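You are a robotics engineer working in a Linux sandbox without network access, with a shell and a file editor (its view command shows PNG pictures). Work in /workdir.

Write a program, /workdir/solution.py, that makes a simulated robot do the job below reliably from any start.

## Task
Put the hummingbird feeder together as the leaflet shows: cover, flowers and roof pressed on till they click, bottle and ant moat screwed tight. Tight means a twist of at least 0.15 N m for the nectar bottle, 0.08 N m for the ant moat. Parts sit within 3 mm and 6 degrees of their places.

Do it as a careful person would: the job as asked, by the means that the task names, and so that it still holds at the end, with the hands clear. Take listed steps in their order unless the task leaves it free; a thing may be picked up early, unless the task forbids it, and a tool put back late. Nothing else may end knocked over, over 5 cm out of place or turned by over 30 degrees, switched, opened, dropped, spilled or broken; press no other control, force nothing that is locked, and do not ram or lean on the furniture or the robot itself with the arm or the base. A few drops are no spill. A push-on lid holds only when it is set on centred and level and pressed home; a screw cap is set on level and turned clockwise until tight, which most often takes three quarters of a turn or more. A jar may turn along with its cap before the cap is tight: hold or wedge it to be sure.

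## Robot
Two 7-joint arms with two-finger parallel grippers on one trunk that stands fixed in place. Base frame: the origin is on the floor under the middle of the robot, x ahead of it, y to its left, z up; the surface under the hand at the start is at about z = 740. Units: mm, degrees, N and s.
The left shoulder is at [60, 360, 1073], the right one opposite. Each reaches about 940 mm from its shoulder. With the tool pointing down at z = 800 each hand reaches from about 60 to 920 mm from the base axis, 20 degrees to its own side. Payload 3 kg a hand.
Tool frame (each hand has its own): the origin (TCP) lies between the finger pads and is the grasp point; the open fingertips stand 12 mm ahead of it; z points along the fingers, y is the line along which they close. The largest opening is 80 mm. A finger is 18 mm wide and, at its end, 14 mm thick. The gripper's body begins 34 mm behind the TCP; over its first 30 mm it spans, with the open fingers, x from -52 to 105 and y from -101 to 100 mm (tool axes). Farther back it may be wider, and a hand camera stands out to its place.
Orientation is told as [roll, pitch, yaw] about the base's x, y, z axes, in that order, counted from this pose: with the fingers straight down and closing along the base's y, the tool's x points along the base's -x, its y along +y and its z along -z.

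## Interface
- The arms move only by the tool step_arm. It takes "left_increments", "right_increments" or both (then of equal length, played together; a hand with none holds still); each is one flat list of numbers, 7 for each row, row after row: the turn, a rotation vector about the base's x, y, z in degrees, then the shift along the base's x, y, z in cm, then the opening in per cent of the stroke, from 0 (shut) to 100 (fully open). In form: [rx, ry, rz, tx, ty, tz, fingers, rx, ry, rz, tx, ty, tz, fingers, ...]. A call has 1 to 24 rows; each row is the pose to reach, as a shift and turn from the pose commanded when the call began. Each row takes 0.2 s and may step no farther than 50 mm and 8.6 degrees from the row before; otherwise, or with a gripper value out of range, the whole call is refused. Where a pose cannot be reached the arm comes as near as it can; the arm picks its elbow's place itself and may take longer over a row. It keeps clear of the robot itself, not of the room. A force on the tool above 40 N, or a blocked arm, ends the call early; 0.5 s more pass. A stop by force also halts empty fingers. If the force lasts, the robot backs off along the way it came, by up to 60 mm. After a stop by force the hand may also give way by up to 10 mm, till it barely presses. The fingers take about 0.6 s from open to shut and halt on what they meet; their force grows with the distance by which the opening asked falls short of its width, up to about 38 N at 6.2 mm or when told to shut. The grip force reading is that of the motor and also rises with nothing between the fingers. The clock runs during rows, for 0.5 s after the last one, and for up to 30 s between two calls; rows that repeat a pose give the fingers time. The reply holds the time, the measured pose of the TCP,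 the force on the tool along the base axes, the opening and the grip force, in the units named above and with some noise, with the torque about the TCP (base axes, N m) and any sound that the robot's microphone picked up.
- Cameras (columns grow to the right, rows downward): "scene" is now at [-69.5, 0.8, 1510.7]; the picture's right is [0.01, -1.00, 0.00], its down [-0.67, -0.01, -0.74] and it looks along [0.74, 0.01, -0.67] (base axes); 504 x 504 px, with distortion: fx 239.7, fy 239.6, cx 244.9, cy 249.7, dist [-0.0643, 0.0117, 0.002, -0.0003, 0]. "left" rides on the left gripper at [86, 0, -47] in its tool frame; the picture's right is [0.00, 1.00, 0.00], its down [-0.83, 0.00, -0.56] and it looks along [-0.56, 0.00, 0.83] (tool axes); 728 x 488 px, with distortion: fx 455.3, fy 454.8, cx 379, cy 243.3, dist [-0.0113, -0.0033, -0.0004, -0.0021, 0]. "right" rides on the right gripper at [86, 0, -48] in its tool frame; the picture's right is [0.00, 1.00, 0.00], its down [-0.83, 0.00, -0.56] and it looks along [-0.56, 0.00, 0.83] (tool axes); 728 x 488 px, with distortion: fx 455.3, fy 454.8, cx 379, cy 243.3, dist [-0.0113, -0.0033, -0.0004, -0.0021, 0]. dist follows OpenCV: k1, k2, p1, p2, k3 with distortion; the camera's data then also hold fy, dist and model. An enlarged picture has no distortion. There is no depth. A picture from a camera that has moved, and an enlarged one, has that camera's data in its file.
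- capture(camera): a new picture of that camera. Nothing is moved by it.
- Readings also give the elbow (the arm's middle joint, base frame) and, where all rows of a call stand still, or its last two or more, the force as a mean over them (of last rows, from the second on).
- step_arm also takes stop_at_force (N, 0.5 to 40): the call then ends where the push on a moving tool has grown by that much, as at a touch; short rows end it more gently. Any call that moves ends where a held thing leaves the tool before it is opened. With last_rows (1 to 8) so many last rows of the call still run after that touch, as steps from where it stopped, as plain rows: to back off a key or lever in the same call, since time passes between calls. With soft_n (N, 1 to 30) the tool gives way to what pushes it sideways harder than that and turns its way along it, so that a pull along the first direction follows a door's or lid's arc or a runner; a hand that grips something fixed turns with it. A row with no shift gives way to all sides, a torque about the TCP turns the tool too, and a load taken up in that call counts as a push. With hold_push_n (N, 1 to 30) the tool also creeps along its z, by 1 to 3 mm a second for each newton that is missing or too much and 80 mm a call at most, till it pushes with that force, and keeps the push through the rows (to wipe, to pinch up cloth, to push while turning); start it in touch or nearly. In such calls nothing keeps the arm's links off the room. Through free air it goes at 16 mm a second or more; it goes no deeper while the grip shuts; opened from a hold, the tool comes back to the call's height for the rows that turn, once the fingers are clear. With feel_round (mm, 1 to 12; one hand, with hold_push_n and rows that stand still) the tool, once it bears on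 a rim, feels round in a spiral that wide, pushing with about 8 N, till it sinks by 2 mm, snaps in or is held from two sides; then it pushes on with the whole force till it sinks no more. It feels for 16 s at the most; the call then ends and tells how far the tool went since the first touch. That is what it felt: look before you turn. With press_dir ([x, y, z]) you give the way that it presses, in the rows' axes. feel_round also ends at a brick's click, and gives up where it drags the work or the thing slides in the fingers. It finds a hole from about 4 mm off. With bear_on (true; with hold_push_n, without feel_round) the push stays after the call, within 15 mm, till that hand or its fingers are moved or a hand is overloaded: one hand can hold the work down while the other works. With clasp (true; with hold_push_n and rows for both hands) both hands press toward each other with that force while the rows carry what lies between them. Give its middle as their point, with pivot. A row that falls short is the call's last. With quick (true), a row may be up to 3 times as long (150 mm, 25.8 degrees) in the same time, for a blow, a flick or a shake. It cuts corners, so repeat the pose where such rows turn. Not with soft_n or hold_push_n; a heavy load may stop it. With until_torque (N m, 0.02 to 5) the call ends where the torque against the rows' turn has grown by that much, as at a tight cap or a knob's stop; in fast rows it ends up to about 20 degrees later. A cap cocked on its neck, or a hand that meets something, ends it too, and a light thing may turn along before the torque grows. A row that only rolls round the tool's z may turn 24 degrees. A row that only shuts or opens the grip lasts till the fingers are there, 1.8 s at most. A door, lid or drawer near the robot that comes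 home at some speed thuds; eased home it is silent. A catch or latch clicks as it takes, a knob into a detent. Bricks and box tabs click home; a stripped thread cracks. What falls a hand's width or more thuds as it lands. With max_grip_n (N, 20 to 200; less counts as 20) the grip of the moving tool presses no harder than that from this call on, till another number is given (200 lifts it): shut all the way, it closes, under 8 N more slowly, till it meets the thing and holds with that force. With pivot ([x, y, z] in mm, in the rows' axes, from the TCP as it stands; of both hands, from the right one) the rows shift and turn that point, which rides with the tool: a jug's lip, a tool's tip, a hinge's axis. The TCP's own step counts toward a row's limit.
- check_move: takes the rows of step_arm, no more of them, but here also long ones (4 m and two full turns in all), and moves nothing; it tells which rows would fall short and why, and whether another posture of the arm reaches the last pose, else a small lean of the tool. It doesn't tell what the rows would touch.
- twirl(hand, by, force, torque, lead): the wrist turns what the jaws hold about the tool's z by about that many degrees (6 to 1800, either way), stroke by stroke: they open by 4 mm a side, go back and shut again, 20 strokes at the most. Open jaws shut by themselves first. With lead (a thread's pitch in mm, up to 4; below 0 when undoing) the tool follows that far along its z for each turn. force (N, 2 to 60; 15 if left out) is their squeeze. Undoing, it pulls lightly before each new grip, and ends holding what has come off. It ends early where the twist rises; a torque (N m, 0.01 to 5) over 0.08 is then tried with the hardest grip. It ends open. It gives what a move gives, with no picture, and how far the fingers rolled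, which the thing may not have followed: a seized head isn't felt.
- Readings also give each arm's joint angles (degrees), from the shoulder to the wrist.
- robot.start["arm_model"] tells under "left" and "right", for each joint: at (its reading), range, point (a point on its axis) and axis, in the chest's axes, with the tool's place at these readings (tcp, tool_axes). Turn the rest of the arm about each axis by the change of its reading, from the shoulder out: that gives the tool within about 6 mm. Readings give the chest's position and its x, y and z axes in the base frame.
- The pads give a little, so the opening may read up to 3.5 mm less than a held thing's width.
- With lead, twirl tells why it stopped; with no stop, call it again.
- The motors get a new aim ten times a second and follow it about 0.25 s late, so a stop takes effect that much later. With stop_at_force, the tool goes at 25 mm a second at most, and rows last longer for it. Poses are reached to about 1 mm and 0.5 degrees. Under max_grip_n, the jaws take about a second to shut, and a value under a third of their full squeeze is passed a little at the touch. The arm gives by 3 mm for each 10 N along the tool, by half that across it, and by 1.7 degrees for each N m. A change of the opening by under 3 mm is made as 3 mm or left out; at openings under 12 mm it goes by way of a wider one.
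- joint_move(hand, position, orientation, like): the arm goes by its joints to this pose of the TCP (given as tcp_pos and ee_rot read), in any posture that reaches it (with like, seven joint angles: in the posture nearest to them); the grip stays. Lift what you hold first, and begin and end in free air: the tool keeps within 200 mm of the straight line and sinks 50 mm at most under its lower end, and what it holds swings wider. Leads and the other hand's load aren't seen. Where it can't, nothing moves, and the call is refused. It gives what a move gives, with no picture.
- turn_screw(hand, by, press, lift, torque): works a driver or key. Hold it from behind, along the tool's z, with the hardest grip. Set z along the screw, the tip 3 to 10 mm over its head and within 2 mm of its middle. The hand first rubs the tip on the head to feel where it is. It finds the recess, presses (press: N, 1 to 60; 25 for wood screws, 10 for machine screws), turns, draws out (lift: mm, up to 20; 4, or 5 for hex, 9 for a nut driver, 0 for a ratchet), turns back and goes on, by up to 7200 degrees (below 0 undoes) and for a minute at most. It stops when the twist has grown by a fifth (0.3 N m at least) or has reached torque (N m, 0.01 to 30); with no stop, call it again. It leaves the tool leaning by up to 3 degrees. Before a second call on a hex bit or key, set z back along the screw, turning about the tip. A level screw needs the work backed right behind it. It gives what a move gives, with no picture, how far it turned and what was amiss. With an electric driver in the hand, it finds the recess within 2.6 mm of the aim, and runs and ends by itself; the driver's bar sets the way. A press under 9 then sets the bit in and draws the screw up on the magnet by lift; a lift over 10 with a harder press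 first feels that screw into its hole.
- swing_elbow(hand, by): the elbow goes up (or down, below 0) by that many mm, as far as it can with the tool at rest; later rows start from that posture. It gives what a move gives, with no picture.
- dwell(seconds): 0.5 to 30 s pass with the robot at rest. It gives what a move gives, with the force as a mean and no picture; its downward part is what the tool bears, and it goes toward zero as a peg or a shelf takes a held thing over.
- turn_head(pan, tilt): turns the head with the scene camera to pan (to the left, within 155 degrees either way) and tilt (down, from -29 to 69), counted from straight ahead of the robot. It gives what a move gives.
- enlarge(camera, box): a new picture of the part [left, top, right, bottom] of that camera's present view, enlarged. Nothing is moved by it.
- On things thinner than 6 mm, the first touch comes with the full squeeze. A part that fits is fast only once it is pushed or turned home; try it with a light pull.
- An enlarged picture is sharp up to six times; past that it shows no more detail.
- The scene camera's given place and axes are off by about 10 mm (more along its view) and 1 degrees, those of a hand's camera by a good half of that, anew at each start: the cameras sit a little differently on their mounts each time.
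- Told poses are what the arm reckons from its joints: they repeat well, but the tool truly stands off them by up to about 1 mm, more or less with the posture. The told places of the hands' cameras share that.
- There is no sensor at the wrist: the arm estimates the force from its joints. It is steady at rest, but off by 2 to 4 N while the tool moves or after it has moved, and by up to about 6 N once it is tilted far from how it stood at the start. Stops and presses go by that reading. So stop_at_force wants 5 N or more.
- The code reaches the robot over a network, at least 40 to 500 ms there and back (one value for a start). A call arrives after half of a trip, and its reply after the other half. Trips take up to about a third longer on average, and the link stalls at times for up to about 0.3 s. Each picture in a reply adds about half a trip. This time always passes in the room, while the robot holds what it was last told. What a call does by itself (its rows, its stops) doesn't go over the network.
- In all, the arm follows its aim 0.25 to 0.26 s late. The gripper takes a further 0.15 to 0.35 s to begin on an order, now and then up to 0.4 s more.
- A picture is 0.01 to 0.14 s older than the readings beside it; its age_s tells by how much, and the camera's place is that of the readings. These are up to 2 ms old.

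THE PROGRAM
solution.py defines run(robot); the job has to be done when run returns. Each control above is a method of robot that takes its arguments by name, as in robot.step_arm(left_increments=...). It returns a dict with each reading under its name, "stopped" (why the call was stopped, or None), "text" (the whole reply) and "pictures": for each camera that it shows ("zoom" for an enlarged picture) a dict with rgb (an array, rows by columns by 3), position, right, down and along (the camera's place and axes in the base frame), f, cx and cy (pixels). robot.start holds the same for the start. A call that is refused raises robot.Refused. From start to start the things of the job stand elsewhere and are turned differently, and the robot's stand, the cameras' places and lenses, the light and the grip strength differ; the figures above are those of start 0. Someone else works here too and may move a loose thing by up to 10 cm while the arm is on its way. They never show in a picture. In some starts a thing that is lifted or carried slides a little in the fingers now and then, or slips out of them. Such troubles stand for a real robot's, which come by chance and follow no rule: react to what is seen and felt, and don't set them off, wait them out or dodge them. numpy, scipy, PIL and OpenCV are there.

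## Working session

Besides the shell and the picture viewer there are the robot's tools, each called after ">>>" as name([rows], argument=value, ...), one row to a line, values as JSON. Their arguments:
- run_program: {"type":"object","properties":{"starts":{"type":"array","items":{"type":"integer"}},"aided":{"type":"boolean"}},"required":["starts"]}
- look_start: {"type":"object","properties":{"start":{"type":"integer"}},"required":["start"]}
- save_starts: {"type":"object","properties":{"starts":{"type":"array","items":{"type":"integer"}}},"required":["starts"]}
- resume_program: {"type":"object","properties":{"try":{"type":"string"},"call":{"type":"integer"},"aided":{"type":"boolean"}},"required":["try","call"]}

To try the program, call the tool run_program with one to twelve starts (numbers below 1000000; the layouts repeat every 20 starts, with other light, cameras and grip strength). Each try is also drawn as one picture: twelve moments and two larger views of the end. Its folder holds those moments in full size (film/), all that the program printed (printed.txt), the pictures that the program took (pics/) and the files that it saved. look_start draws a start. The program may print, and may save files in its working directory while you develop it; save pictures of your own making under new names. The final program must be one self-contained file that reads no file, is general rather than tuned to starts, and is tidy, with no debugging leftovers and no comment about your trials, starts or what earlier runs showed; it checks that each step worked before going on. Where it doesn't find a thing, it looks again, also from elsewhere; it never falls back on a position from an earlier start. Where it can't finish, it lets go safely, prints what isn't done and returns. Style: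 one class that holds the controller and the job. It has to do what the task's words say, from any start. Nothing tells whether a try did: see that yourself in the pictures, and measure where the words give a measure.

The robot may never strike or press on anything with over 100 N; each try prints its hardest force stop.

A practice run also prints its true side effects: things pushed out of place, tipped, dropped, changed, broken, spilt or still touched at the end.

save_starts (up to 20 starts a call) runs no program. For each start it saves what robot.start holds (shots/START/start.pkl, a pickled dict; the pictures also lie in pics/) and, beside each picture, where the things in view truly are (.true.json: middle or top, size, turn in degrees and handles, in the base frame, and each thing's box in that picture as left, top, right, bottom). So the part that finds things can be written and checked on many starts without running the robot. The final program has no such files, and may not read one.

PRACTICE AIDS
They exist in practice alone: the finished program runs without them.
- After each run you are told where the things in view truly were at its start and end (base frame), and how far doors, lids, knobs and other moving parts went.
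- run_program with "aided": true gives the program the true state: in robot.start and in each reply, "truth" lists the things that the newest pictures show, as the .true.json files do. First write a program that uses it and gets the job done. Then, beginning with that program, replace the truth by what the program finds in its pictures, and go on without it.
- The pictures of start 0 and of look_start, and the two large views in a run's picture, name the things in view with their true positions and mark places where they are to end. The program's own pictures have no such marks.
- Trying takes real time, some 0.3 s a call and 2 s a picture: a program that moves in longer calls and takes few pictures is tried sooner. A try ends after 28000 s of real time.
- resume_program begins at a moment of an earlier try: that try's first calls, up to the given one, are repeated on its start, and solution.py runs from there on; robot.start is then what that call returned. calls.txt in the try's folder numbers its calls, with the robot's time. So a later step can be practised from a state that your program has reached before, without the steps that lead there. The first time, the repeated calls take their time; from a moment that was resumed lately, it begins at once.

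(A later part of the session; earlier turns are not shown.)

View /workdir/pics/a.png

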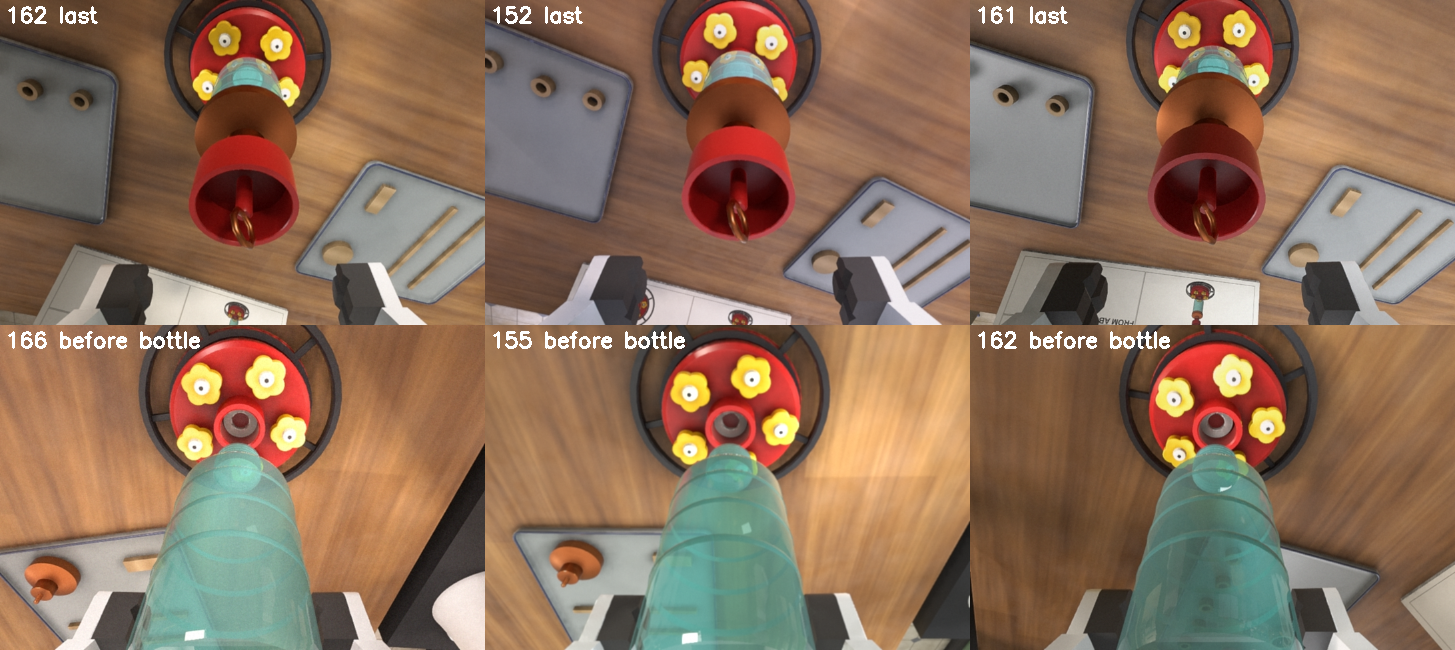

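```bash
cd /workdir && cmp solution.py final_060.py && echo same && wc -l solution.py && python -c "import ast;ast.parse(open('solution.py').read());print('ok')" && ls runs | tail -5
```

```text
same
1677 solution.py
ok
058_start171
058_start172
058_start173
058_start174
059_start140
```

>>> run_program(starts=[169,175,176,177,178,179,180,181,182,183,184,185])

```text
start 169: the program ran to its end; ended at 1044 s after 514 calls; force stops 0; side effects: none; picture: runs/060_start169/film.png
truly, at the start (base frame, mm): feeder basin middle [614.0, 151.0, 757.0], turned 37.0 degrees; perch ring middle [672.0, 540.0, 757.0], turned -87.0 degrees; neck washer middle [611.0, 391.0, 754.0], turned -87.0 degrees; feeder cover middle [739.0, -57.0, 762.0], turned -91.0 degrees; feeder flower middle [613.0, -18.0, 759.0], turned -91.0 degrees; feeder flower middle [432.0, -184.0, 752.0], turned 15.0 degrees; feeder flower middle [594.0, -179.0, 756.0], turned 177.0 degrees; feeder flower middle [455.0, -36.0, 752.0], turned -58.0 degrees; feeder flower middle [610.0, -242.0, 759.0], turned 1.0 degrees; nectar bottle middle [753.0, -167.0, 808.0], turned -91.0 degrees; copper roof middle [735.0, 398.0, 769.0], turned -87.0 degrees; ant moat middle [692.0, -236.0, 775.0], turned -91.0 degrees; flower tray middle [693.0, -131.0, 751.0], turned -91.0 degrees; perch tray middle [675.0, 495.0, 748.0], turned -87.0 degrees
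truly, at the end (base frame, mm): feeder basin middle [494.0, 142.0, 757.0], turned 113.0 degrees; perch ring middle [495.0, 141.0, 756.0], turned 71.0 degrees; neck washer middle [495.0, 141.0, 784.0], turned 59.0 degrees; feeder cover middle [494.0, 142.0, 786.0], turned 152.0 degrees; feeder flower middle [467.0, 171.0, 788.0], turned 153.0 degrees; feeder flower middle [459.0, 124.0, 788.0], turned -179.0 degrees; feeder flower middle [513.0, 177.0, 788.0], turned -88.0 degrees; feeder flower middle [500.0, 102.0, 788.0], turned -148.0 degrees; feeder flower middle [534.0, 135.0, 788.0], turned -148.0 degrees; nectar bottle middle [494.0, 142.0, 851.0], turned 39.0 degrees; copper roof middle [495.0, 142.0, 928.0], turned 12.0 degrees; ant moat middle [495.0, 142.0, 970.0], turned 91.0 degrees; yellow t-shirt middle [610.0, 802.0, 762.0], its own corners (two of the hem, then the upper outer ends) [[633.0, 751.0, 743.0], [604.0, 806.0, 742.0], [672.0, 834.0, 741.0], [495.0, 758.0, 741.0]], the middle of its top edge [575.0, 847.0, 742.0], 22% lying open; perch tray middle [675.0, 495.0, 748.0], turned -87.0 degrees
Mishap: the arm was stopped on its way.
The feeder is assembled.

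start 175: the program ran to its end; ended at 989 s after 511 calls; force stops 0; side effects: none; picture: runs/060_start175/film.png
truly, at the start (base frame, mm): feeder basin middle [649.0, 86.0, 757.0], turned 18.0 degrees; perch ring middle [638.0, 425.0, 757.0], turned -92.0 degrees; neck washer middle [564.0, 282.0, 754.0], turned -92.0 degrees; feeder cover middle [678.0, -106.0, 762.0], turned -92.0 degrees; feeder flower middle [552.0, -65.0, 759.0], turned -92.0 degrees; feeder flower middle [404.0, -221.0, 752.0], turned -47.0 degrees; feeder flower middle [529.0, -231.0, 755.0], turned 101.0 degrees; feeder flower middle [411.0, -77.0, 752.0], turned -53.0 degrees; feeder flower middle [545.0, -289.0, 759.0], turned 0.0 degrees; nectar bottle middle [690.0, -217.0, 808.0], turned -92.0 degrees; copper roof middle [689.0, 278.0, 769.0], turned -92.0 degrees; ant moat middle [628.0, -285.0, 775.0], turned -92.0 degrees; flower tray middle [631.0, -180.0, 751.0], turned -92.0 degrees; feeder leaflet middle [915.0, 31.0, 873.0], turned -99.0 degrees; perch tray middle [637.0, 380.0, 748.0], turned -92.0 degrees
truly, at the end (base frame, mm): feeder basin middle [450.0, 94.0, 757.0], turned 97.0 degrees; perch ring middle [450.0, 95.0, 756.0], turned 76.0 degrees; neck washer middle [450.0, 93.0, 785.0], turned 46.0 degrees; feeder cover middle [450.0, 94.0, 786.0], turned 102.0 degrees; feeder flower middle [489.0, 103.0, 788.0], turned -145.0 degrees; feeder flower middle [470.0, 60.0, 788.0], turned 174.0 degrees; feeder flower middle [413.0, 110.0, 788.0], turned -112.0 degrees; feeder flower middle [423.0, 64.0, 788.0], turned 96.0 degrees; feeder flower middle [454.0, 134.0, 788.0], turned 169.0 degrees; nectar bottle middle [450.0, 94.0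, 851.0], turned 41.0 degrees; copper roof middle [450.0, 94.0, 928.0], turned 18.0 degrees; ant moat middle [450.0, 94.0, 970.0], turned 85.0 degrees; yellow t-shirt middle [560.0, 752.0, 762.0], its own corners (two of the hem, then the upper outer ends) [[583.0, 701.0, 743.0], [554.0, 756.0, 742.0], [622.0, 784.0, 741.0], [445.0, 708.0, 741.0]], the middle of its top edge [525.0, 797.0, 742.0], 22% lying open
Mishap: the arm was stopped on its way.
The feeder is assembled.

start 176: the program ran to its end; ended at 1070 s after 499 calls; force stops 0; side effects: none; picture: runs/060_start176/film.png
truly, at the start (base frame, mm): feeder basin middle [631.0, 116.0, 757.0], turned -124.0 degrees; perch ring middle [616.0, 450.0, 757.0], turned -96.0 degrees; neck washer middle [530.0, 314.0, 754.0], turned -96.0 degrees; feeder cover middle [655.0, -155.0, 762.0], turned -90.0 degrees; feeder flower middle [528.0, -118.0, 759.0], turned -90.0 degrees; feeder flower middle [454.0, -305.0, 751.0], turned -93.0 degrees; feeder flower middle [458.0, -120.0, 751.0], turned -87.0 degrees; feeder flower middle [406.0, -186.0, 752.0], turned -48.0 degrees; feeder flower middle [528.0, -342.0, 759.0], turned 2.0 degrees; nectar bottle middle [670.0, -265.0, 808.0], turned -90.0 degrees; copper roof middle [655.0, 300.0, 769.0], turned -96.0 degrees; ant moat middle [610.0, -335.0, 775.0], turned -90.0 degrees; flower tray middle [610.0, -230.0, 751.0], turned -90.0 degrees; perch tray middle [611.0, 405.0, 748.0], turned -96.0 degrees
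truly, at the end (base frame, mm): feeder basin middle [502.0, 90.0, 757.0], turned 130.0 degrees; perch ring middle [503.0, 90.0, 756.0], turned -112.0 degrees; neck washer middle [502.0, 91.0, 785.0], turned -137.0 degrees; feeder cover middle [502.0, 90.0, 786.0], turned -34.0 degrees; feeder flower middle [464.0, 101.0, 788.0], turned 1.0 degrees; feeder flower middle [527.0, 58.0, 788.0], turned -151.0 degrees; feeder flower middle [480.0, 57.0, 788.0], turned 176.0 degrees; feeder flower middle [540.0, 104.0, 788.0], turned -74.0 degrees; feeder flower middle [501.0, 130.0, 788.0], turned 66.0 degrees; nectar bottle middle [502.0, 90.0, 851.0], turned -137.0 degrees; copper roof middle [502.0, 90.0, 928.0], turned 13.0 degrees; ant moat middle [502.0, 90.0, 970.0], turned 85.0 degrees; yellow t-shirt middle [560.0, 702.0, 762.0], its own corners (two of the hem, then the upper outer ends) [[583.0, 651.0, 743.0], [554.0, 706.0, 742.0], [622.0, 734.0, 741.0], [445.0, 658.0, 741.0]], the middle of its top edge [525.0, 747.0, 742.0], 22% lying open; perch tray middle [611.0, 405.0, 748.0], turned -96.0 degrees
Mishap: the arm was stopped on its way.
The feeder is assembled.

start 177: the program ran to its end; ended at 932 s after 509 calls; force stops 0; side effects: none; picture: runs/060_start177/film.png
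truly, at the start (base frame, mm): feeder basin middle [581.0, 138.0, 757.0], turned -156.0 degrees; perch ring middle [611.0, 507.0, 757.0], turned -98.0 degrees; feeder cover middle [663.0, -51.0, 762.0], turned -90.0 degrees; feeder flower middle [536.0, -14.0, 759.0], turned -90.0 degrees; feeder flower middle [524.0, -92.0, 756.0], turned -13.0 degrees; feeder flower middle [379.0, -22.0, 752.0], turned 154.0 degrees; feeder flower middle [523.0, -193.0, 756.0], turned 13.0 degrees; feeder flower middle [535.0, -238.0, 759.0], turned 2.0 degrees; nectar bottle middle [677.0, -161.0, 808.0], turned -90.0 degrees; copper roof middle [645.0, 356.0, 769.0], turned -98.0 degrees; ant moat middle [617.0, -231.0, 775.0], turned -90.0 degrees; flower tray middle [617.0, -126.0, 751.0], turned -90.0 degrees; perch tray middle [604.0, 462.0, 748.0], turned -98.0 degrees
truly, at the end (base frame, mm): feeder basin middle [471.0, 156.0, 757.0], turned 102.0 degrees; perch ring middle [471.0, 156.0, 756.0], turned -119.0 degrees; feeder cover middle [471.0, 156.0, 786.0], turned -71.0 degrees; feeder flower middle [494.0, 188.0, 788.0], turned -113.0 degrees; feeder flower middle [472.0, 116.0, 788.0], turned 2.0 degrees; feeder flower middle [509.0, 144.0, 788.0], turned -175.0 degrees; feeder flower middle [433.0, 143.0, 788.0], turned -129.0 degrees; feeder flower middle [447.0, 188.0, 788.0], turned 71.0 degrees; nectar bottle middle [471.0, 156.0, 851.0], turned -138.0 degrees; copper roof middle [471.0, 156.0, 928.0], turned 16.0 degrees; ant moat middle [471.0, 156.0, 970.0], turned 85.0 degrees; yellow t-shirt middle [560.0, 802.0, 762.0], its own corners (two of the hem, then the upper outer ends) [[583.0, 751.0, 743.0], [554.0, 806.0, 742.0], [622.0, 834.0, 741.0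], [445.0, 758.0, 741.0]], the middle of its top edge [525.0, 847.0, 742.0], 22% lying open; perch tray middle [604.0, 462.0, 748.0], turned -98.0 degrees
The feeder is assembled.

start 178: the program ran to its end; ended at 1054 s after 490 calls; force stops 0; side effects: none; picture: runs/060_start178/film.png
truly, at the start (base frame, mm): feeder basin middle [582.0, 135.0, 757.0], turned -144.0 degrees; perch ring middle [644.0, 545.0, 757.0], turned -99.0 degrees; feeder cover middle [655.0, -55.0, 762.0], turned -90.0 degrees; feeder flower middle [528.0, -18.0, 759.0], turned -90.0 degrees; feeder flower middle [464.0, -39.0, 751.0], turned -77.0 degrees; feeder flower middle [437.0, -145.0, 752.0], turned 137.0 degrees; feeder flower middle [550.0, -151.0, 756.0], turned 85.0 degrees; feeder flower middle [528.0, -242.0, 759.0], turned 2.0 degrees; nectar bottle middle [670.0, -165.0, 808.0], turned -90.0 degrees; copper roof middle [676.0, 394.0, 769.0], turned -99.0 degrees; ant moat middle [610.0, -235.0, 775.0], turned -90.0 degrees; feeder leaflet middle [953.0, 240.0, 873.0], turned -91.0 degrees; flower tray middle [610.0, -130.0, 751.0], turned -90.0 degrees; perch tray middle [637.0, 501.0, 748.0], turned -99.0 degrees
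truly, at the end (base frame, mm): feeder basin middle [461.0, 170.0, 757.0], turned 116.0 degrees; perch ring middle [463.0, 169.0, 756.0], turned -114.0 degrees; feeder cover middle [461.0, 170.0, 786.0], turned -71.0 degrees; feeder flower middle [500.0, 158.0, 788.0], turned -70.0 degrees; feeder flower middle [462.0, 130.0, 788.0], turned -143.0 degrees; feeder flower middle [484.0, 202.0, 788.0], turned 140.0 degrees; feeder flower middle [424.0, 156.0, 788.0], turned 12.0 degrees; feeder flower middle [437.0, 201.0, 788.0], turned 74.0 degrees; nectar bottle middle [461.0, 170.0, 851.0], turned -137.0 degrees; copper roof middle [461.0, 170.0, 928.0], turned -1.0 degrees; ant moat middle [461.0, 170.0, 970.0], turned 85.0 degrees; yellow t-shirt middle [560.0, 802.0, 762.0], its own corners (two of the hem, then the upper outer ends) [[583.0, 751.0, 743.0], [554.0, 806.0, 742.0], [622.0, 834.0, 741.0], [445.0, 758.0, 741.0]], the middle of its top edge [525.0, 847.0, 742.0], 22% lying open; perch tray middle [637.0, 501.0, 748.0], turned -99.0 degrees
The feeder is assembled.

start 179: the program ran to its end; ended at 1156 s after 532 calls; force stops 1, the hardest at 40 N; side effects: none; picture: runs/060_start179/film.png
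truly, at the start (base frame, mm): feeder basin middle [629.0, 205.0, 757.0], turned -76.0 degrees; perch ring middle [625.0, 551.0, 757.0], turned -104.0 degrees; neck washer middle [523.0, 427.0, 754.0], turned -104.0 degrees; feeder cover middle [686.0, -17.0, 762.0], turned -98.0 degrees; feeder flower middle [565.0, 36.0, 759.0], turned -98.0 degrees; feeder flower middle [380.0, -47.0, 752.0], turned 7.0 degrees; feeder flower middle [534.0, -147.0, 755.0], turned 156.0 degrees; feeder flower middle [415.0, 26.0, 752.0], turned 95.0 degrees; feeder flower middle [535.0, -185.0, 759.0], turned -6.0 degrees; nectar bottle middle [686.0, -128.0, 808.0], turned -98.0 degrees; copper roof middle [644.0, 397.0, 769.0], turned -104.0 degrees; ant moat middle [617.0, -190.0, 775.0], turned -98.0 degrees; flower tray middle [631.0, -86.0, 751.0], turned -98.0 degrees; perch tray middle [615.0, 508.0, 748.0], turned -104.0 degrees; feeder leaflet middle [908.0, 260.0, 873.0], turned -92.0 degrees
truly, at the end (base frame, mm): feeder basin middle [436.0, 195.0, 757.0], turned 163.0 degrees; perch ring middle [438.0, 195.0, 756.0], turned -103.0 degrees; neck washer middle [436.0, 196.0, 784.0], turned -173.0 degrees; feeder cover middle [436.0, 195.0, 786.0], turned 29.0 degrees; feeder flower middle [400.0, 212.0, 788.0], turned -79.0 degrees; feeder flower middle [441.0, 235.0, 788.0], turned -11.0 degrees; feeder flower middle [456.0, 160.0, 788.0], turned 174.0 degrees; feeder flower middle [409.0, 165.0, 788.0], turned -47.0 degrees; nectar bottle middle [436.0, 195.0, 851.0], turned -159.0 degrees; copper roof middle [436.0, 195.0, 928.0], turned -1.0 degrees; ant moat middle [436.0, 195.0, 970.0], turned 37.0 degrees; perch tray middle [615.0, 508.0, 748.0], turned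 -104.0 degrees; yellow t-shirt middle [560.0, 852.0, 762.0], its own corners (two of the hem, then the upper outer ends) [[583.0, 801.0, 743.0], [554.0, 856.0, 742.0], [622.0, 884.0, 741.0], [445.0, 808.0, 741.0]], the middle of its top edge [525.0, 897.0, 742.0], 22% lying open
Mishap: the arm was stopped on its way.
Mishap: the flower needs another grip.
Mishap: the arm was stopped on its way.
Mishap: the arm was stopped on its way.
The feeder is assembled.

start 180: the program ran to its end; ended at 1004 s after 519 calls; force stops 0; side effects: none; picture: runs/060_start180/film.png
truly, at the start (base frame, mm): feeder basin middle [689.0, 187.0, 757.0], turned -169.0 degrees; perch ring middle [701.0, 520.0, 757.0], turned -78.0 degrees; neck washer middle [662.0, 364.0, 754.0], turned -78.0 degrees; feeder cover middle [769.0, -64.0, 762.0], turned -96.0 degrees; feeder flower middle [647.0, -13.0, 759.0], turned -96.0 degrees; feeder flower middle [659.0, -88.0, 756.0], turned 50.0 degrees; feeder flower middle [518.0, -128.0, 752.0], turned -80.0 degrees; feeder flower middle [471.0, -43.0, 752.0], turned -101.0 degrees; feeder flower middle [623.0, -236.0, 759.0], turned -4.0 degrees; nectar bottle middle [772.0, -175.0, 808.0], turned -96.0 degrees; copper roof middle [784.0, 389.0, 769.0], turned -78.0 degrees; ant moat middle [705.0, -238.0, 775.0], turned -96.0 degrees; flower tray middle [716.0, -133.0, 751.0], turned -96.0 degrees; perch tray middle [710.0, 476.0, 748.0], turned -78.0 degrees
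truly, at the end (base frame, mm): feeder basin middle [498.0, 126.0, 757.0], turned -114.0 degrees; perch ring middle [498.0, 126.0, 756.0], turned 70.0 degrees; neck washer middle [499.0, 126.0, 784.0], turned 31.0 degrees; feeder cover middle [498.0, 126.0, 786.0], turned 139.0 degrees; feeder flower middle [535.0, 110.0, 788.0], turned 180.0 degrees; feeder flower middle [524.0, 156.0, 788.0], turned -155.0 degrees; feeder flower middle [494.0, 86.0, 788.0], turned 159.0 degrees; feeder flower middle [459.0, 117.0, 788.0], turned 24.0 degrees; feeder flower middle [477.0, 160.0, 788.0], turned 176.0 degrees; nectar bottle middle [498.0, 126.0, 851.0], turned 37.0 degrees; copper roof middle [498.0, 126.0, 928.0], turned 15.0 degrees; ant moat middle [498.0, 126.0, 970.0], turned 75.0 degrees; yellow t-shirt middle [660.0, 802.0, 762.0], its own corners (two of the hem, then the upper outer ends) [[683.0, 751.0, 743.0], [654.0, 806.0, 742.0], [722.0, 834.0, 741.0], [545.0, 758.0, 741.0]], the middle of its top edge [625.0, 847.0, 742.0], 22% lying open
The feeder is assembled.

start 181: the program ran to its end; ended at 1029 s after 516 calls; force stops 0; side effects: none; picture: runs/060_start181/film.png
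truly, at the start (base frame, mm): feeder basin middle [621.0, 231.0, 757.0], turned -5.0 degrees; perch ring middle [627.0, 580.0, 757.0], turned -92.0 degrees; neck washer middle [553.0, 437.0, 754.0], turned -92.0 degrees; feeder cover middle [655.0, -5.0, 762.0], turned -90.0 degrees; feeder flower middle [528.0, 32.0, 759.0], turned -90.0 degrees; feeder flower middle [379.0, -65.0, 752.0], turned -34.0 degrees; feeder flower middle [351.0, -123.0, 752.0], turned 99.0 degrees; feeder flower middle [431.0, -30.0, 752.0], turned 178.0 degrees; feeder flower middle [528.0, -192.0, 759.0], turned 2.0 degrees; nectar bottle middle [670.0, -115.0, 808.0], turned -90.0 degrees; copper roof middle [678.0, 434.0, 769.0], turned -92.0 degrees; ant moat middle [610.0, -185.0, 775.0], turned -90.0 degrees; flower tray middle [610.0, -80.0, 751.0], turned -90.0 degrees; perch tray middle [626.0, 535.0, 748.0], turned -92.0 degrees; feeder leaflet middle [898.0, 200.0, 873.0], turned -84.0 degrees
truly, at the end (base frame, mm): feeder basin middle [412.0, 208.0, 757.0], turned 58.0 degrees; perch ring middle [411.0, 208.0, 756.0], turned 98.0 degrees; neck washer middle [411.0, 208.0, 784.0], turned -167.0 degrees; feeder cover middle [412.0, 208.0, 786.0], turned 68.0 degrees; feeder flower middle [373.0, 198.0, 788.0], turned -141.0 degrees; feeder flower middle [409.0, 168.0, 788.0], turned -44.0 degrees; feeder flower middle [390.0, 242.0, 788.0], turned -114.0 degrees; nectar bottle middle [412.0, 208.0, 851.0], turned 12.0 degrees; copper roof middle [412.0, 208.0, 928.0], turned -46.0 degrees; ant moat middle [412.0, 208.0, 970.0], turned 46.0 degrees; perch tray middle [626.0, 535.0, 748.0], turned -92.0 degrees; yellow t-shirt middle [560.0, 852.0, 762.0], its own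 corners (two of the hem, then the upper outer ends) [[583.0, 801.0, 743.0], [554.0, 856.0, 742.0], [622.0, 884.0, 741.0], [445.0, 808.0, 741.0]], the middle of its top edge [525.0, 897.0, 742.0], 22% lying open
Mishap: the fingers did not get the washer.
The feeder is assembled.

start 182: the program ran to its end; ended at 1037 s after 476 calls; force stops 0; side effects: none; picture: runs/060_start182/film.png
truly, at the start (base frame, mm): feeder basin middle [631.0, 241.0, 757.0], turned 157.0 degrees; perch ring middle [596.0, 596.0, 757.0], turned -89.0 degrees; neck washer middle [527.0, 451.0, 754.0], turned -89.0 degrees; feeder cover middle [652.0, 1.0, 762.0], turned -88.0 degrees; feeder flower middle [524.0, 34.0, 759.0], turned -88.0 degrees; feeder flower middle [469.0, 22.0, 752.0], turned -111.0 degrees; feeder flower middle [463.0, -157.0, 751.0], turned 23.0 degrees; feeder flower middle [473.0, -82.0, 752.0], turned 126.0 degrees; feeder flower middle [530.0, -190.0, 759.0], turned 4.0 degrees; nectar bottle middle [670.0, -109.0, 808.0], turned -88.0 degrees; copper roof middle [652.0, 452.0, 769.0], turned -89.0 degrees; ant moat middle [612.0, -180.0, 775.0], turned -88.0 degrees; flower tray middle [609.0, -75.0, 751.0], turned -88.0 degrees; perch tray middle [596.0, 551.0, 748.0], turned -89.0 degrees
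truly, at the end (base frame, mm): feeder basin middle [420.0, 205.0, 757.0], turned 36.0 degrees; perch ring middle [421.0, 205.0, 756.0], turned -85.0 degrees; neck washer middle [419.0, 206.0, 785.0], turned -129.0 degrees; feeder cover middle [420.0, 205.0, 786.0], turned -96.0 degrees; feeder flower middle [412.0, 244.0, 788.0], turned -78.0 degrees; feeder flower middle [449.0, 178.0, 788.0], turned -25.0 degrees; feeder flower middle [403.0, 168.0, 788.0], turned 131.0 degrees; feeder flower middle [380.0, 209.0, 788.0], turned 101.0 degrees; nectar bottle middle [420.0, 205.0, 851.0], turned -168.0 degrees; copper roof middle [420.0, 205.0, 928.0], turned -43.0 degrees; ant moat middle [420.0, 205.0, 970.0], turned 49.0 degrees; perch tray middle [596.0, 551.0, 748.0], turned -89.0 degrees; yellow t-shirt middle [560.0, 852.0, 762.0], its own corners (two of the hem, then the upper outer ends) [[583.0, 801.0, 743.0], [554.0, 856.0, 742.0], [622.0, 884.0, 741.0], [445.0, 808.0, 741.0]], the middle of its top edge [525.0, 897.0, 742.0], 22% lying open
The feeder is assembled.

start 183: the program ran to its end; ended at 973 s after 505 calls; force stops 0; side effects: none; picture: runs/060_start183/film.png
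truly, at the start (base frame, mm): feeder basin middle [746.0, 196.0, 757.0], turned -112.0 degrees; perch ring middle [734.0, 524.0, 757.0], turned -94.0 degrees; neck washer middle [654.0, 384.0, 754.0], turned -94.0 degrees; feeder cover middle [763.0, -51.0, 762.0], turned -93.0 degrees; feeder flower middle [638.0, -7.0, 759.0], turned -93.0 degrees; feeder flower middle [454.0, -99.0, 752.0], turned 138.0 degrees; feeder flower middle [659.0, -166.0, 755.0], turned -16.0 degrees; feeder flower middle [603.0, -179.0, 756.0], turned -129.0 degrees; feeder flower middle [627.0, -231.0, 759.0], turned -1.0 degrees; nectar bottle middle [772.0, -161.0, 808.0], turned -93.0 degrees; copper roof middle [779.0, 375.0, 769.0], turned -94.0 degrees; ant moat middle [709.0, -228.0, 775.0], turned -93.0 degrees; perch tray middle [731.0, 479.0, 748.0], turned -94.0 degrees; flower tray middle [714.0, -123.0, 751.0], turned -93.0 degrees; feeder leaflet middle [1029.0, 222.0, 873.0], turned -89.0 degrees
truly, at the end (base frame, mm): feeder basin middle [486.0, 82.0, 757.0], turned -49.0 degrees; perch ring middle [487.0, 83.0, 756.0], turned 60.0 degrees; neck washer middle [486.0, 82.0, 785.0], turned 48.0 degrees; feeder cover middle [486.0, 82.0, 786.0], turned 147.0 degrees; feeder flower middle [507.0, 116.0, 788.0], turned 69.0 degrees; feeder flower middle [449.0, 67.0, 788.0], turned -74.0 degrees; feeder flower middle [460.0, 113.0, 788.0], turned -88.0 degrees; feeder flower middle [488.0, 42.0, 788.0], turned 178.0 degrees; feeder flower middle [525.0, 72.0, 788.0], turned -70.0 degrees; nectar bottle middle [486.0, 82.0, 851.0], turned 44.0 degrees; copper roof middle [486.0, 82.0, 928.0], turned 2.0 degrees; ant moat middle [486.0, 82.0, 970.0], turned 88.0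 degrees; yellow t-shirt middle [660.0, 802.0, 762.0], its own corners (two of the hem, then the upper outer ends) [[683.0, 751.0, 743.0], [654.0, 806.0, 742.0], [722.0, 834.0, 741.0], [545.0, 758.0, 741.0]], the middle of its top edge [625.0, 847.0, 742.0], 22% lying open
The feeder is assembled.

start 184: the program ran to its end; ended at 1103 s after 541 calls; force stops 0; side effects: none; picture: runs/060_start184/film.png
truly, at the start (base frame, mm): feeder basin middle [765.0, 192.0, 757.0], turned 100.0 degrees; perch ring middle [740.0, 530.0, 757.0], turned -91.0 degrees; neck washer middle [668.0, 386.0, 754.0], turned -91.0 degrees; feeder cover middle [764.0, -51.0, 762.0], turned -89.0 degrees; feeder flower middle [636.0, -16.0, 759.0], turned -89.0 degrees; feeder flower middle [528.0, -60.0, 752.0], turned -70.0 degrees; feeder flower middle [606.0, -123.0, 756.0], turned -156.0 degrees; feeder flower middle [652.0, -155.0, 755.0], turned 5.0 degrees; feeder flower middle [641.0, -240.0, 759.0], turned 3.0 degrees; nectar bottle middle [781.0, -161.0, 808.0], turned -89.0 degrees; copper roof middle [793.0, 384.0, 769.0], turned -91.0 degrees; ant moat middle [722.0, -232.0, 775.0], turned -89.0 degrees; flower tray middle [720.0, -127.0, 751.0], turned -89.0 degrees
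truly, at the end (base frame, mm): feeder basin middle [457.0, 86.0, 757.0], turned 167.0 degrees; perch ring middle [457.0, 85.0, 756.0], turned 72.0 degrees; neck washer middle [456.0, 86.0, 785.0], turned 50.0 degrees; feeder cover middle [457.0, 86.0, 786.0], turned 158.0 degrees; feeder flower middle [497.0, 83.0, 788.0], turned 158.0 degrees; feeder flower middle [423.0, 65.0, 788.0], turned 83.0 degrees; feeder flower middle [472.0, 123.0, 788.0], turned -27.0 degrees; feeder flower middle [427.0, 112.0, 788.0], turned -132.0 degrees; feeder flower middle [467.0, 47.0, 788.0], turned -107.0 degrees; nectar bottle middle [457.0, 86.0, 851.0], turned 41.0 degrees; copper roof middle [457.0, 86.0, 928.0], turned -1.0 degrees; ant moat middle [457.0, 86.0, 970.0], turned 85.0 degrees; yellow t-shirt middle [660.0, 802.0, 762.0], its own corners (two of the hem, then the upper outer ends) [[683.0, 751.0, 743.0], [654.0, 806.0, 742.0], [722.0, 834.0, 741.0], [545.0, 758.0, 741.0]], the middle of its top edge [625.0, 847.0, 742.0], 22% lying open
Mishap: the flower needs another grip.
Mishap: the flower needs another grip.
The feeder is assembled.

start 185: the program ran to its end; ended at 971 s after 495 calls; force stops 0; side effects: none; picture: runs/060_start185/film.png
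truly, at the start (base frame, mm): feeder basin middle [703.0, 182.0, 757.0], turned 5.0 degrees; perch ring middle [629.0, 538.0, 757.0], turned -93.0 degrees; neck washer middle [551.0, 397.0, 754.0], turned -93.0 degrees; feeder cover middle [655.0, -55.0, 762.0], turned -90.0 degrees; feeder flower middle [528.0, -18.0, 759.0], turned -90.0 degrees; feeder flower middle [394.0, -113.0, 752.0], turned -41.0 degrees; feeder flower middle [557.0, -67.0, 756.0], turned 165.0 degrees; feeder flower middle [377.0, -201.0, 752.0], turned -33.0 degrees; feeder flower middle [528.0, -242.0, 759.0], turned 2.0 degrees; nectar bottle middle [670.0, -165.0, 808.0], turned -90.0 degrees; copper roof middle [676.0, 390.0, 769.0], turned -93.0 degrees; ant moat middle [610.0, -235.0, 775.0], turned -90.0 degrees; flower tray middle [610.0, -130.0, 751.0], turned -90.0 degrees; perch tray middle [627.0, 493.0, 748.0], turned -93.0 degrees
truly, at the end (base frame, mm): feeder basin middle [492.0, 175.0, 757.0], turned 53.0 degrees; perch ring middle [491.0, 175.0, 756.0], turned 54.0 degrees; neck washer middle [492.0, 175.0, 784.0], turned 33.0 degrees; feeder cover middle [492.0, 175.0, 786.0], turned 85.0 degrees; feeder flower middle [532.0, 171.0, 788.0], turned 159.0 degrees; feeder flower middle [462.0, 201.0, 788.0], turned 164.0 degrees; feeder flower middle [501.0, 136.0, 788.0], turned 55.0 degrees; feeder flower middle [458.0, 154.0, 788.0], turned 116.0 degrees; feeder flower middle [508.0, 211.0, 788.0], turned -169.0 degrees; nectar bottle middle [492.0, 175.0, 851.0], turned 47.0 degrees; copper roof middle [492.0, 175.0, 928.0], turned 12.0 degrees; ant moat middle [492.0, 175.0, 970.0], turned 87.0 degrees; yellow t-shirt middle [560.0, 802.0, 762.0], its own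 corners (two of the hem, then the upper outer ends) [[583.0, 751.0, 743.0], [554.0, 806.0, 742.0], [622.0, 834.0, 741.0], [445.0, 758.0, 741.0]], the middle of its top edge [525.0, 847.0, 742.0], 22% lying open; perch tray middle [627.0, 493.0, 748.0], turned -93.0 degrees
The feeder is assembled.
```

```bash
cd /workdir && for s in 169 175 176 179 181 184; do echo "== $s"; cat runs/060_start$s/printed.txt; grep -n -i -E "stop|pop|thud|crack" runs/060_start$s/calls.txt | grep -v -i "stop_at_force" | cut -c1-260 | head -12; done; head -5 runs/060_start175/calls.txt | cut -c1-300; ls runs/060_start175; grep -n "stopped on its way" -B22 -A8 solution.py
```

```text
== 169
Mishap: the arm was stopped on its way.
The feeder is assembled.
== 175
Mishap: the arm was stopped on its way.
The feeder is assembled.
== 176
Mishap: the arm was stopped on its way.
The feeder is assembled.
== 179
Mishap: the arm was stopped on its way.
Mishap: the flower needs another grip.
Mishap: the arm was stopped on its way.
Mishap: the arm was stopped on its way.
The feeder is assembled.
== 181
Mishap: the fingers did not get the washer.
The feeder is assembled.
== 184
Mishap: the flower needs another grip.
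Mishap: the flower needs another grip.
The feeder is assembled.
1 2.2 s step_arm
2 2.3 s enlarge
3 5.2 s step_arm
4 7.8 s step_arm
5 7.9 s enlarge
calls.txt
film
film.png
pics
printed.txt
solution.py
854-    def play(self, poses, **options):
855-        """Send the poses to the working arm as rows; tells whether it went through them all."""
856-        hand = self.hand
857-        for first in range(0, len(poses), 21):
858-            rows = []
859-            for goal in poses[first:first + 21]:
860-                rows += [*turn_between(self.aim[hand], goal), *(goal - self.aim[hand])[:3, 3] / 10,
861-                         self.opening[hand] / 0.8]
862-            reply = self.call("step_arm", **{f"{hand}_increments": list(map(float, rows))}, **options)
863-            if reply["stopped"] or "out of reach" in reply["text"]:
864-                self.bumped = "passed its limit" in reply["text"]
865-                self.aim[hand] = self.tool()
866-                return False
867-            self.aim[hand] = goal
868-        return True
869-
870-    def move(self, *goals, step=45.0):
871-        """Go through free air, then correct the reckoning of the commanded pose."""
872-        corners = [self.tool(), *goals]
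873-        poses = [tool for start, end in zip(corners, goals)
874-                 for tool in glide(self.hand, start, end, step)]
875-        if not self.play(poses):
876:            raise RuntimeError("the arm was stopped on its way")
877-        aim, tool = self.aim[self.hand], self.tool()
878-        shift, turn = (tool - aim)[:3, 3], turn_between(aim, tool)
879-        share = 1.0 if length(shift) > 1.3 or length(turn) > 0.9 else 0.3
880-        self.aim[self.hand] = pose(share * shift) @ swivelled(aim, share * turn)
881-
882-    def lift(self, height):
883-        self.move(rise(height) @ self.tool(), step=15.0)
884-
```

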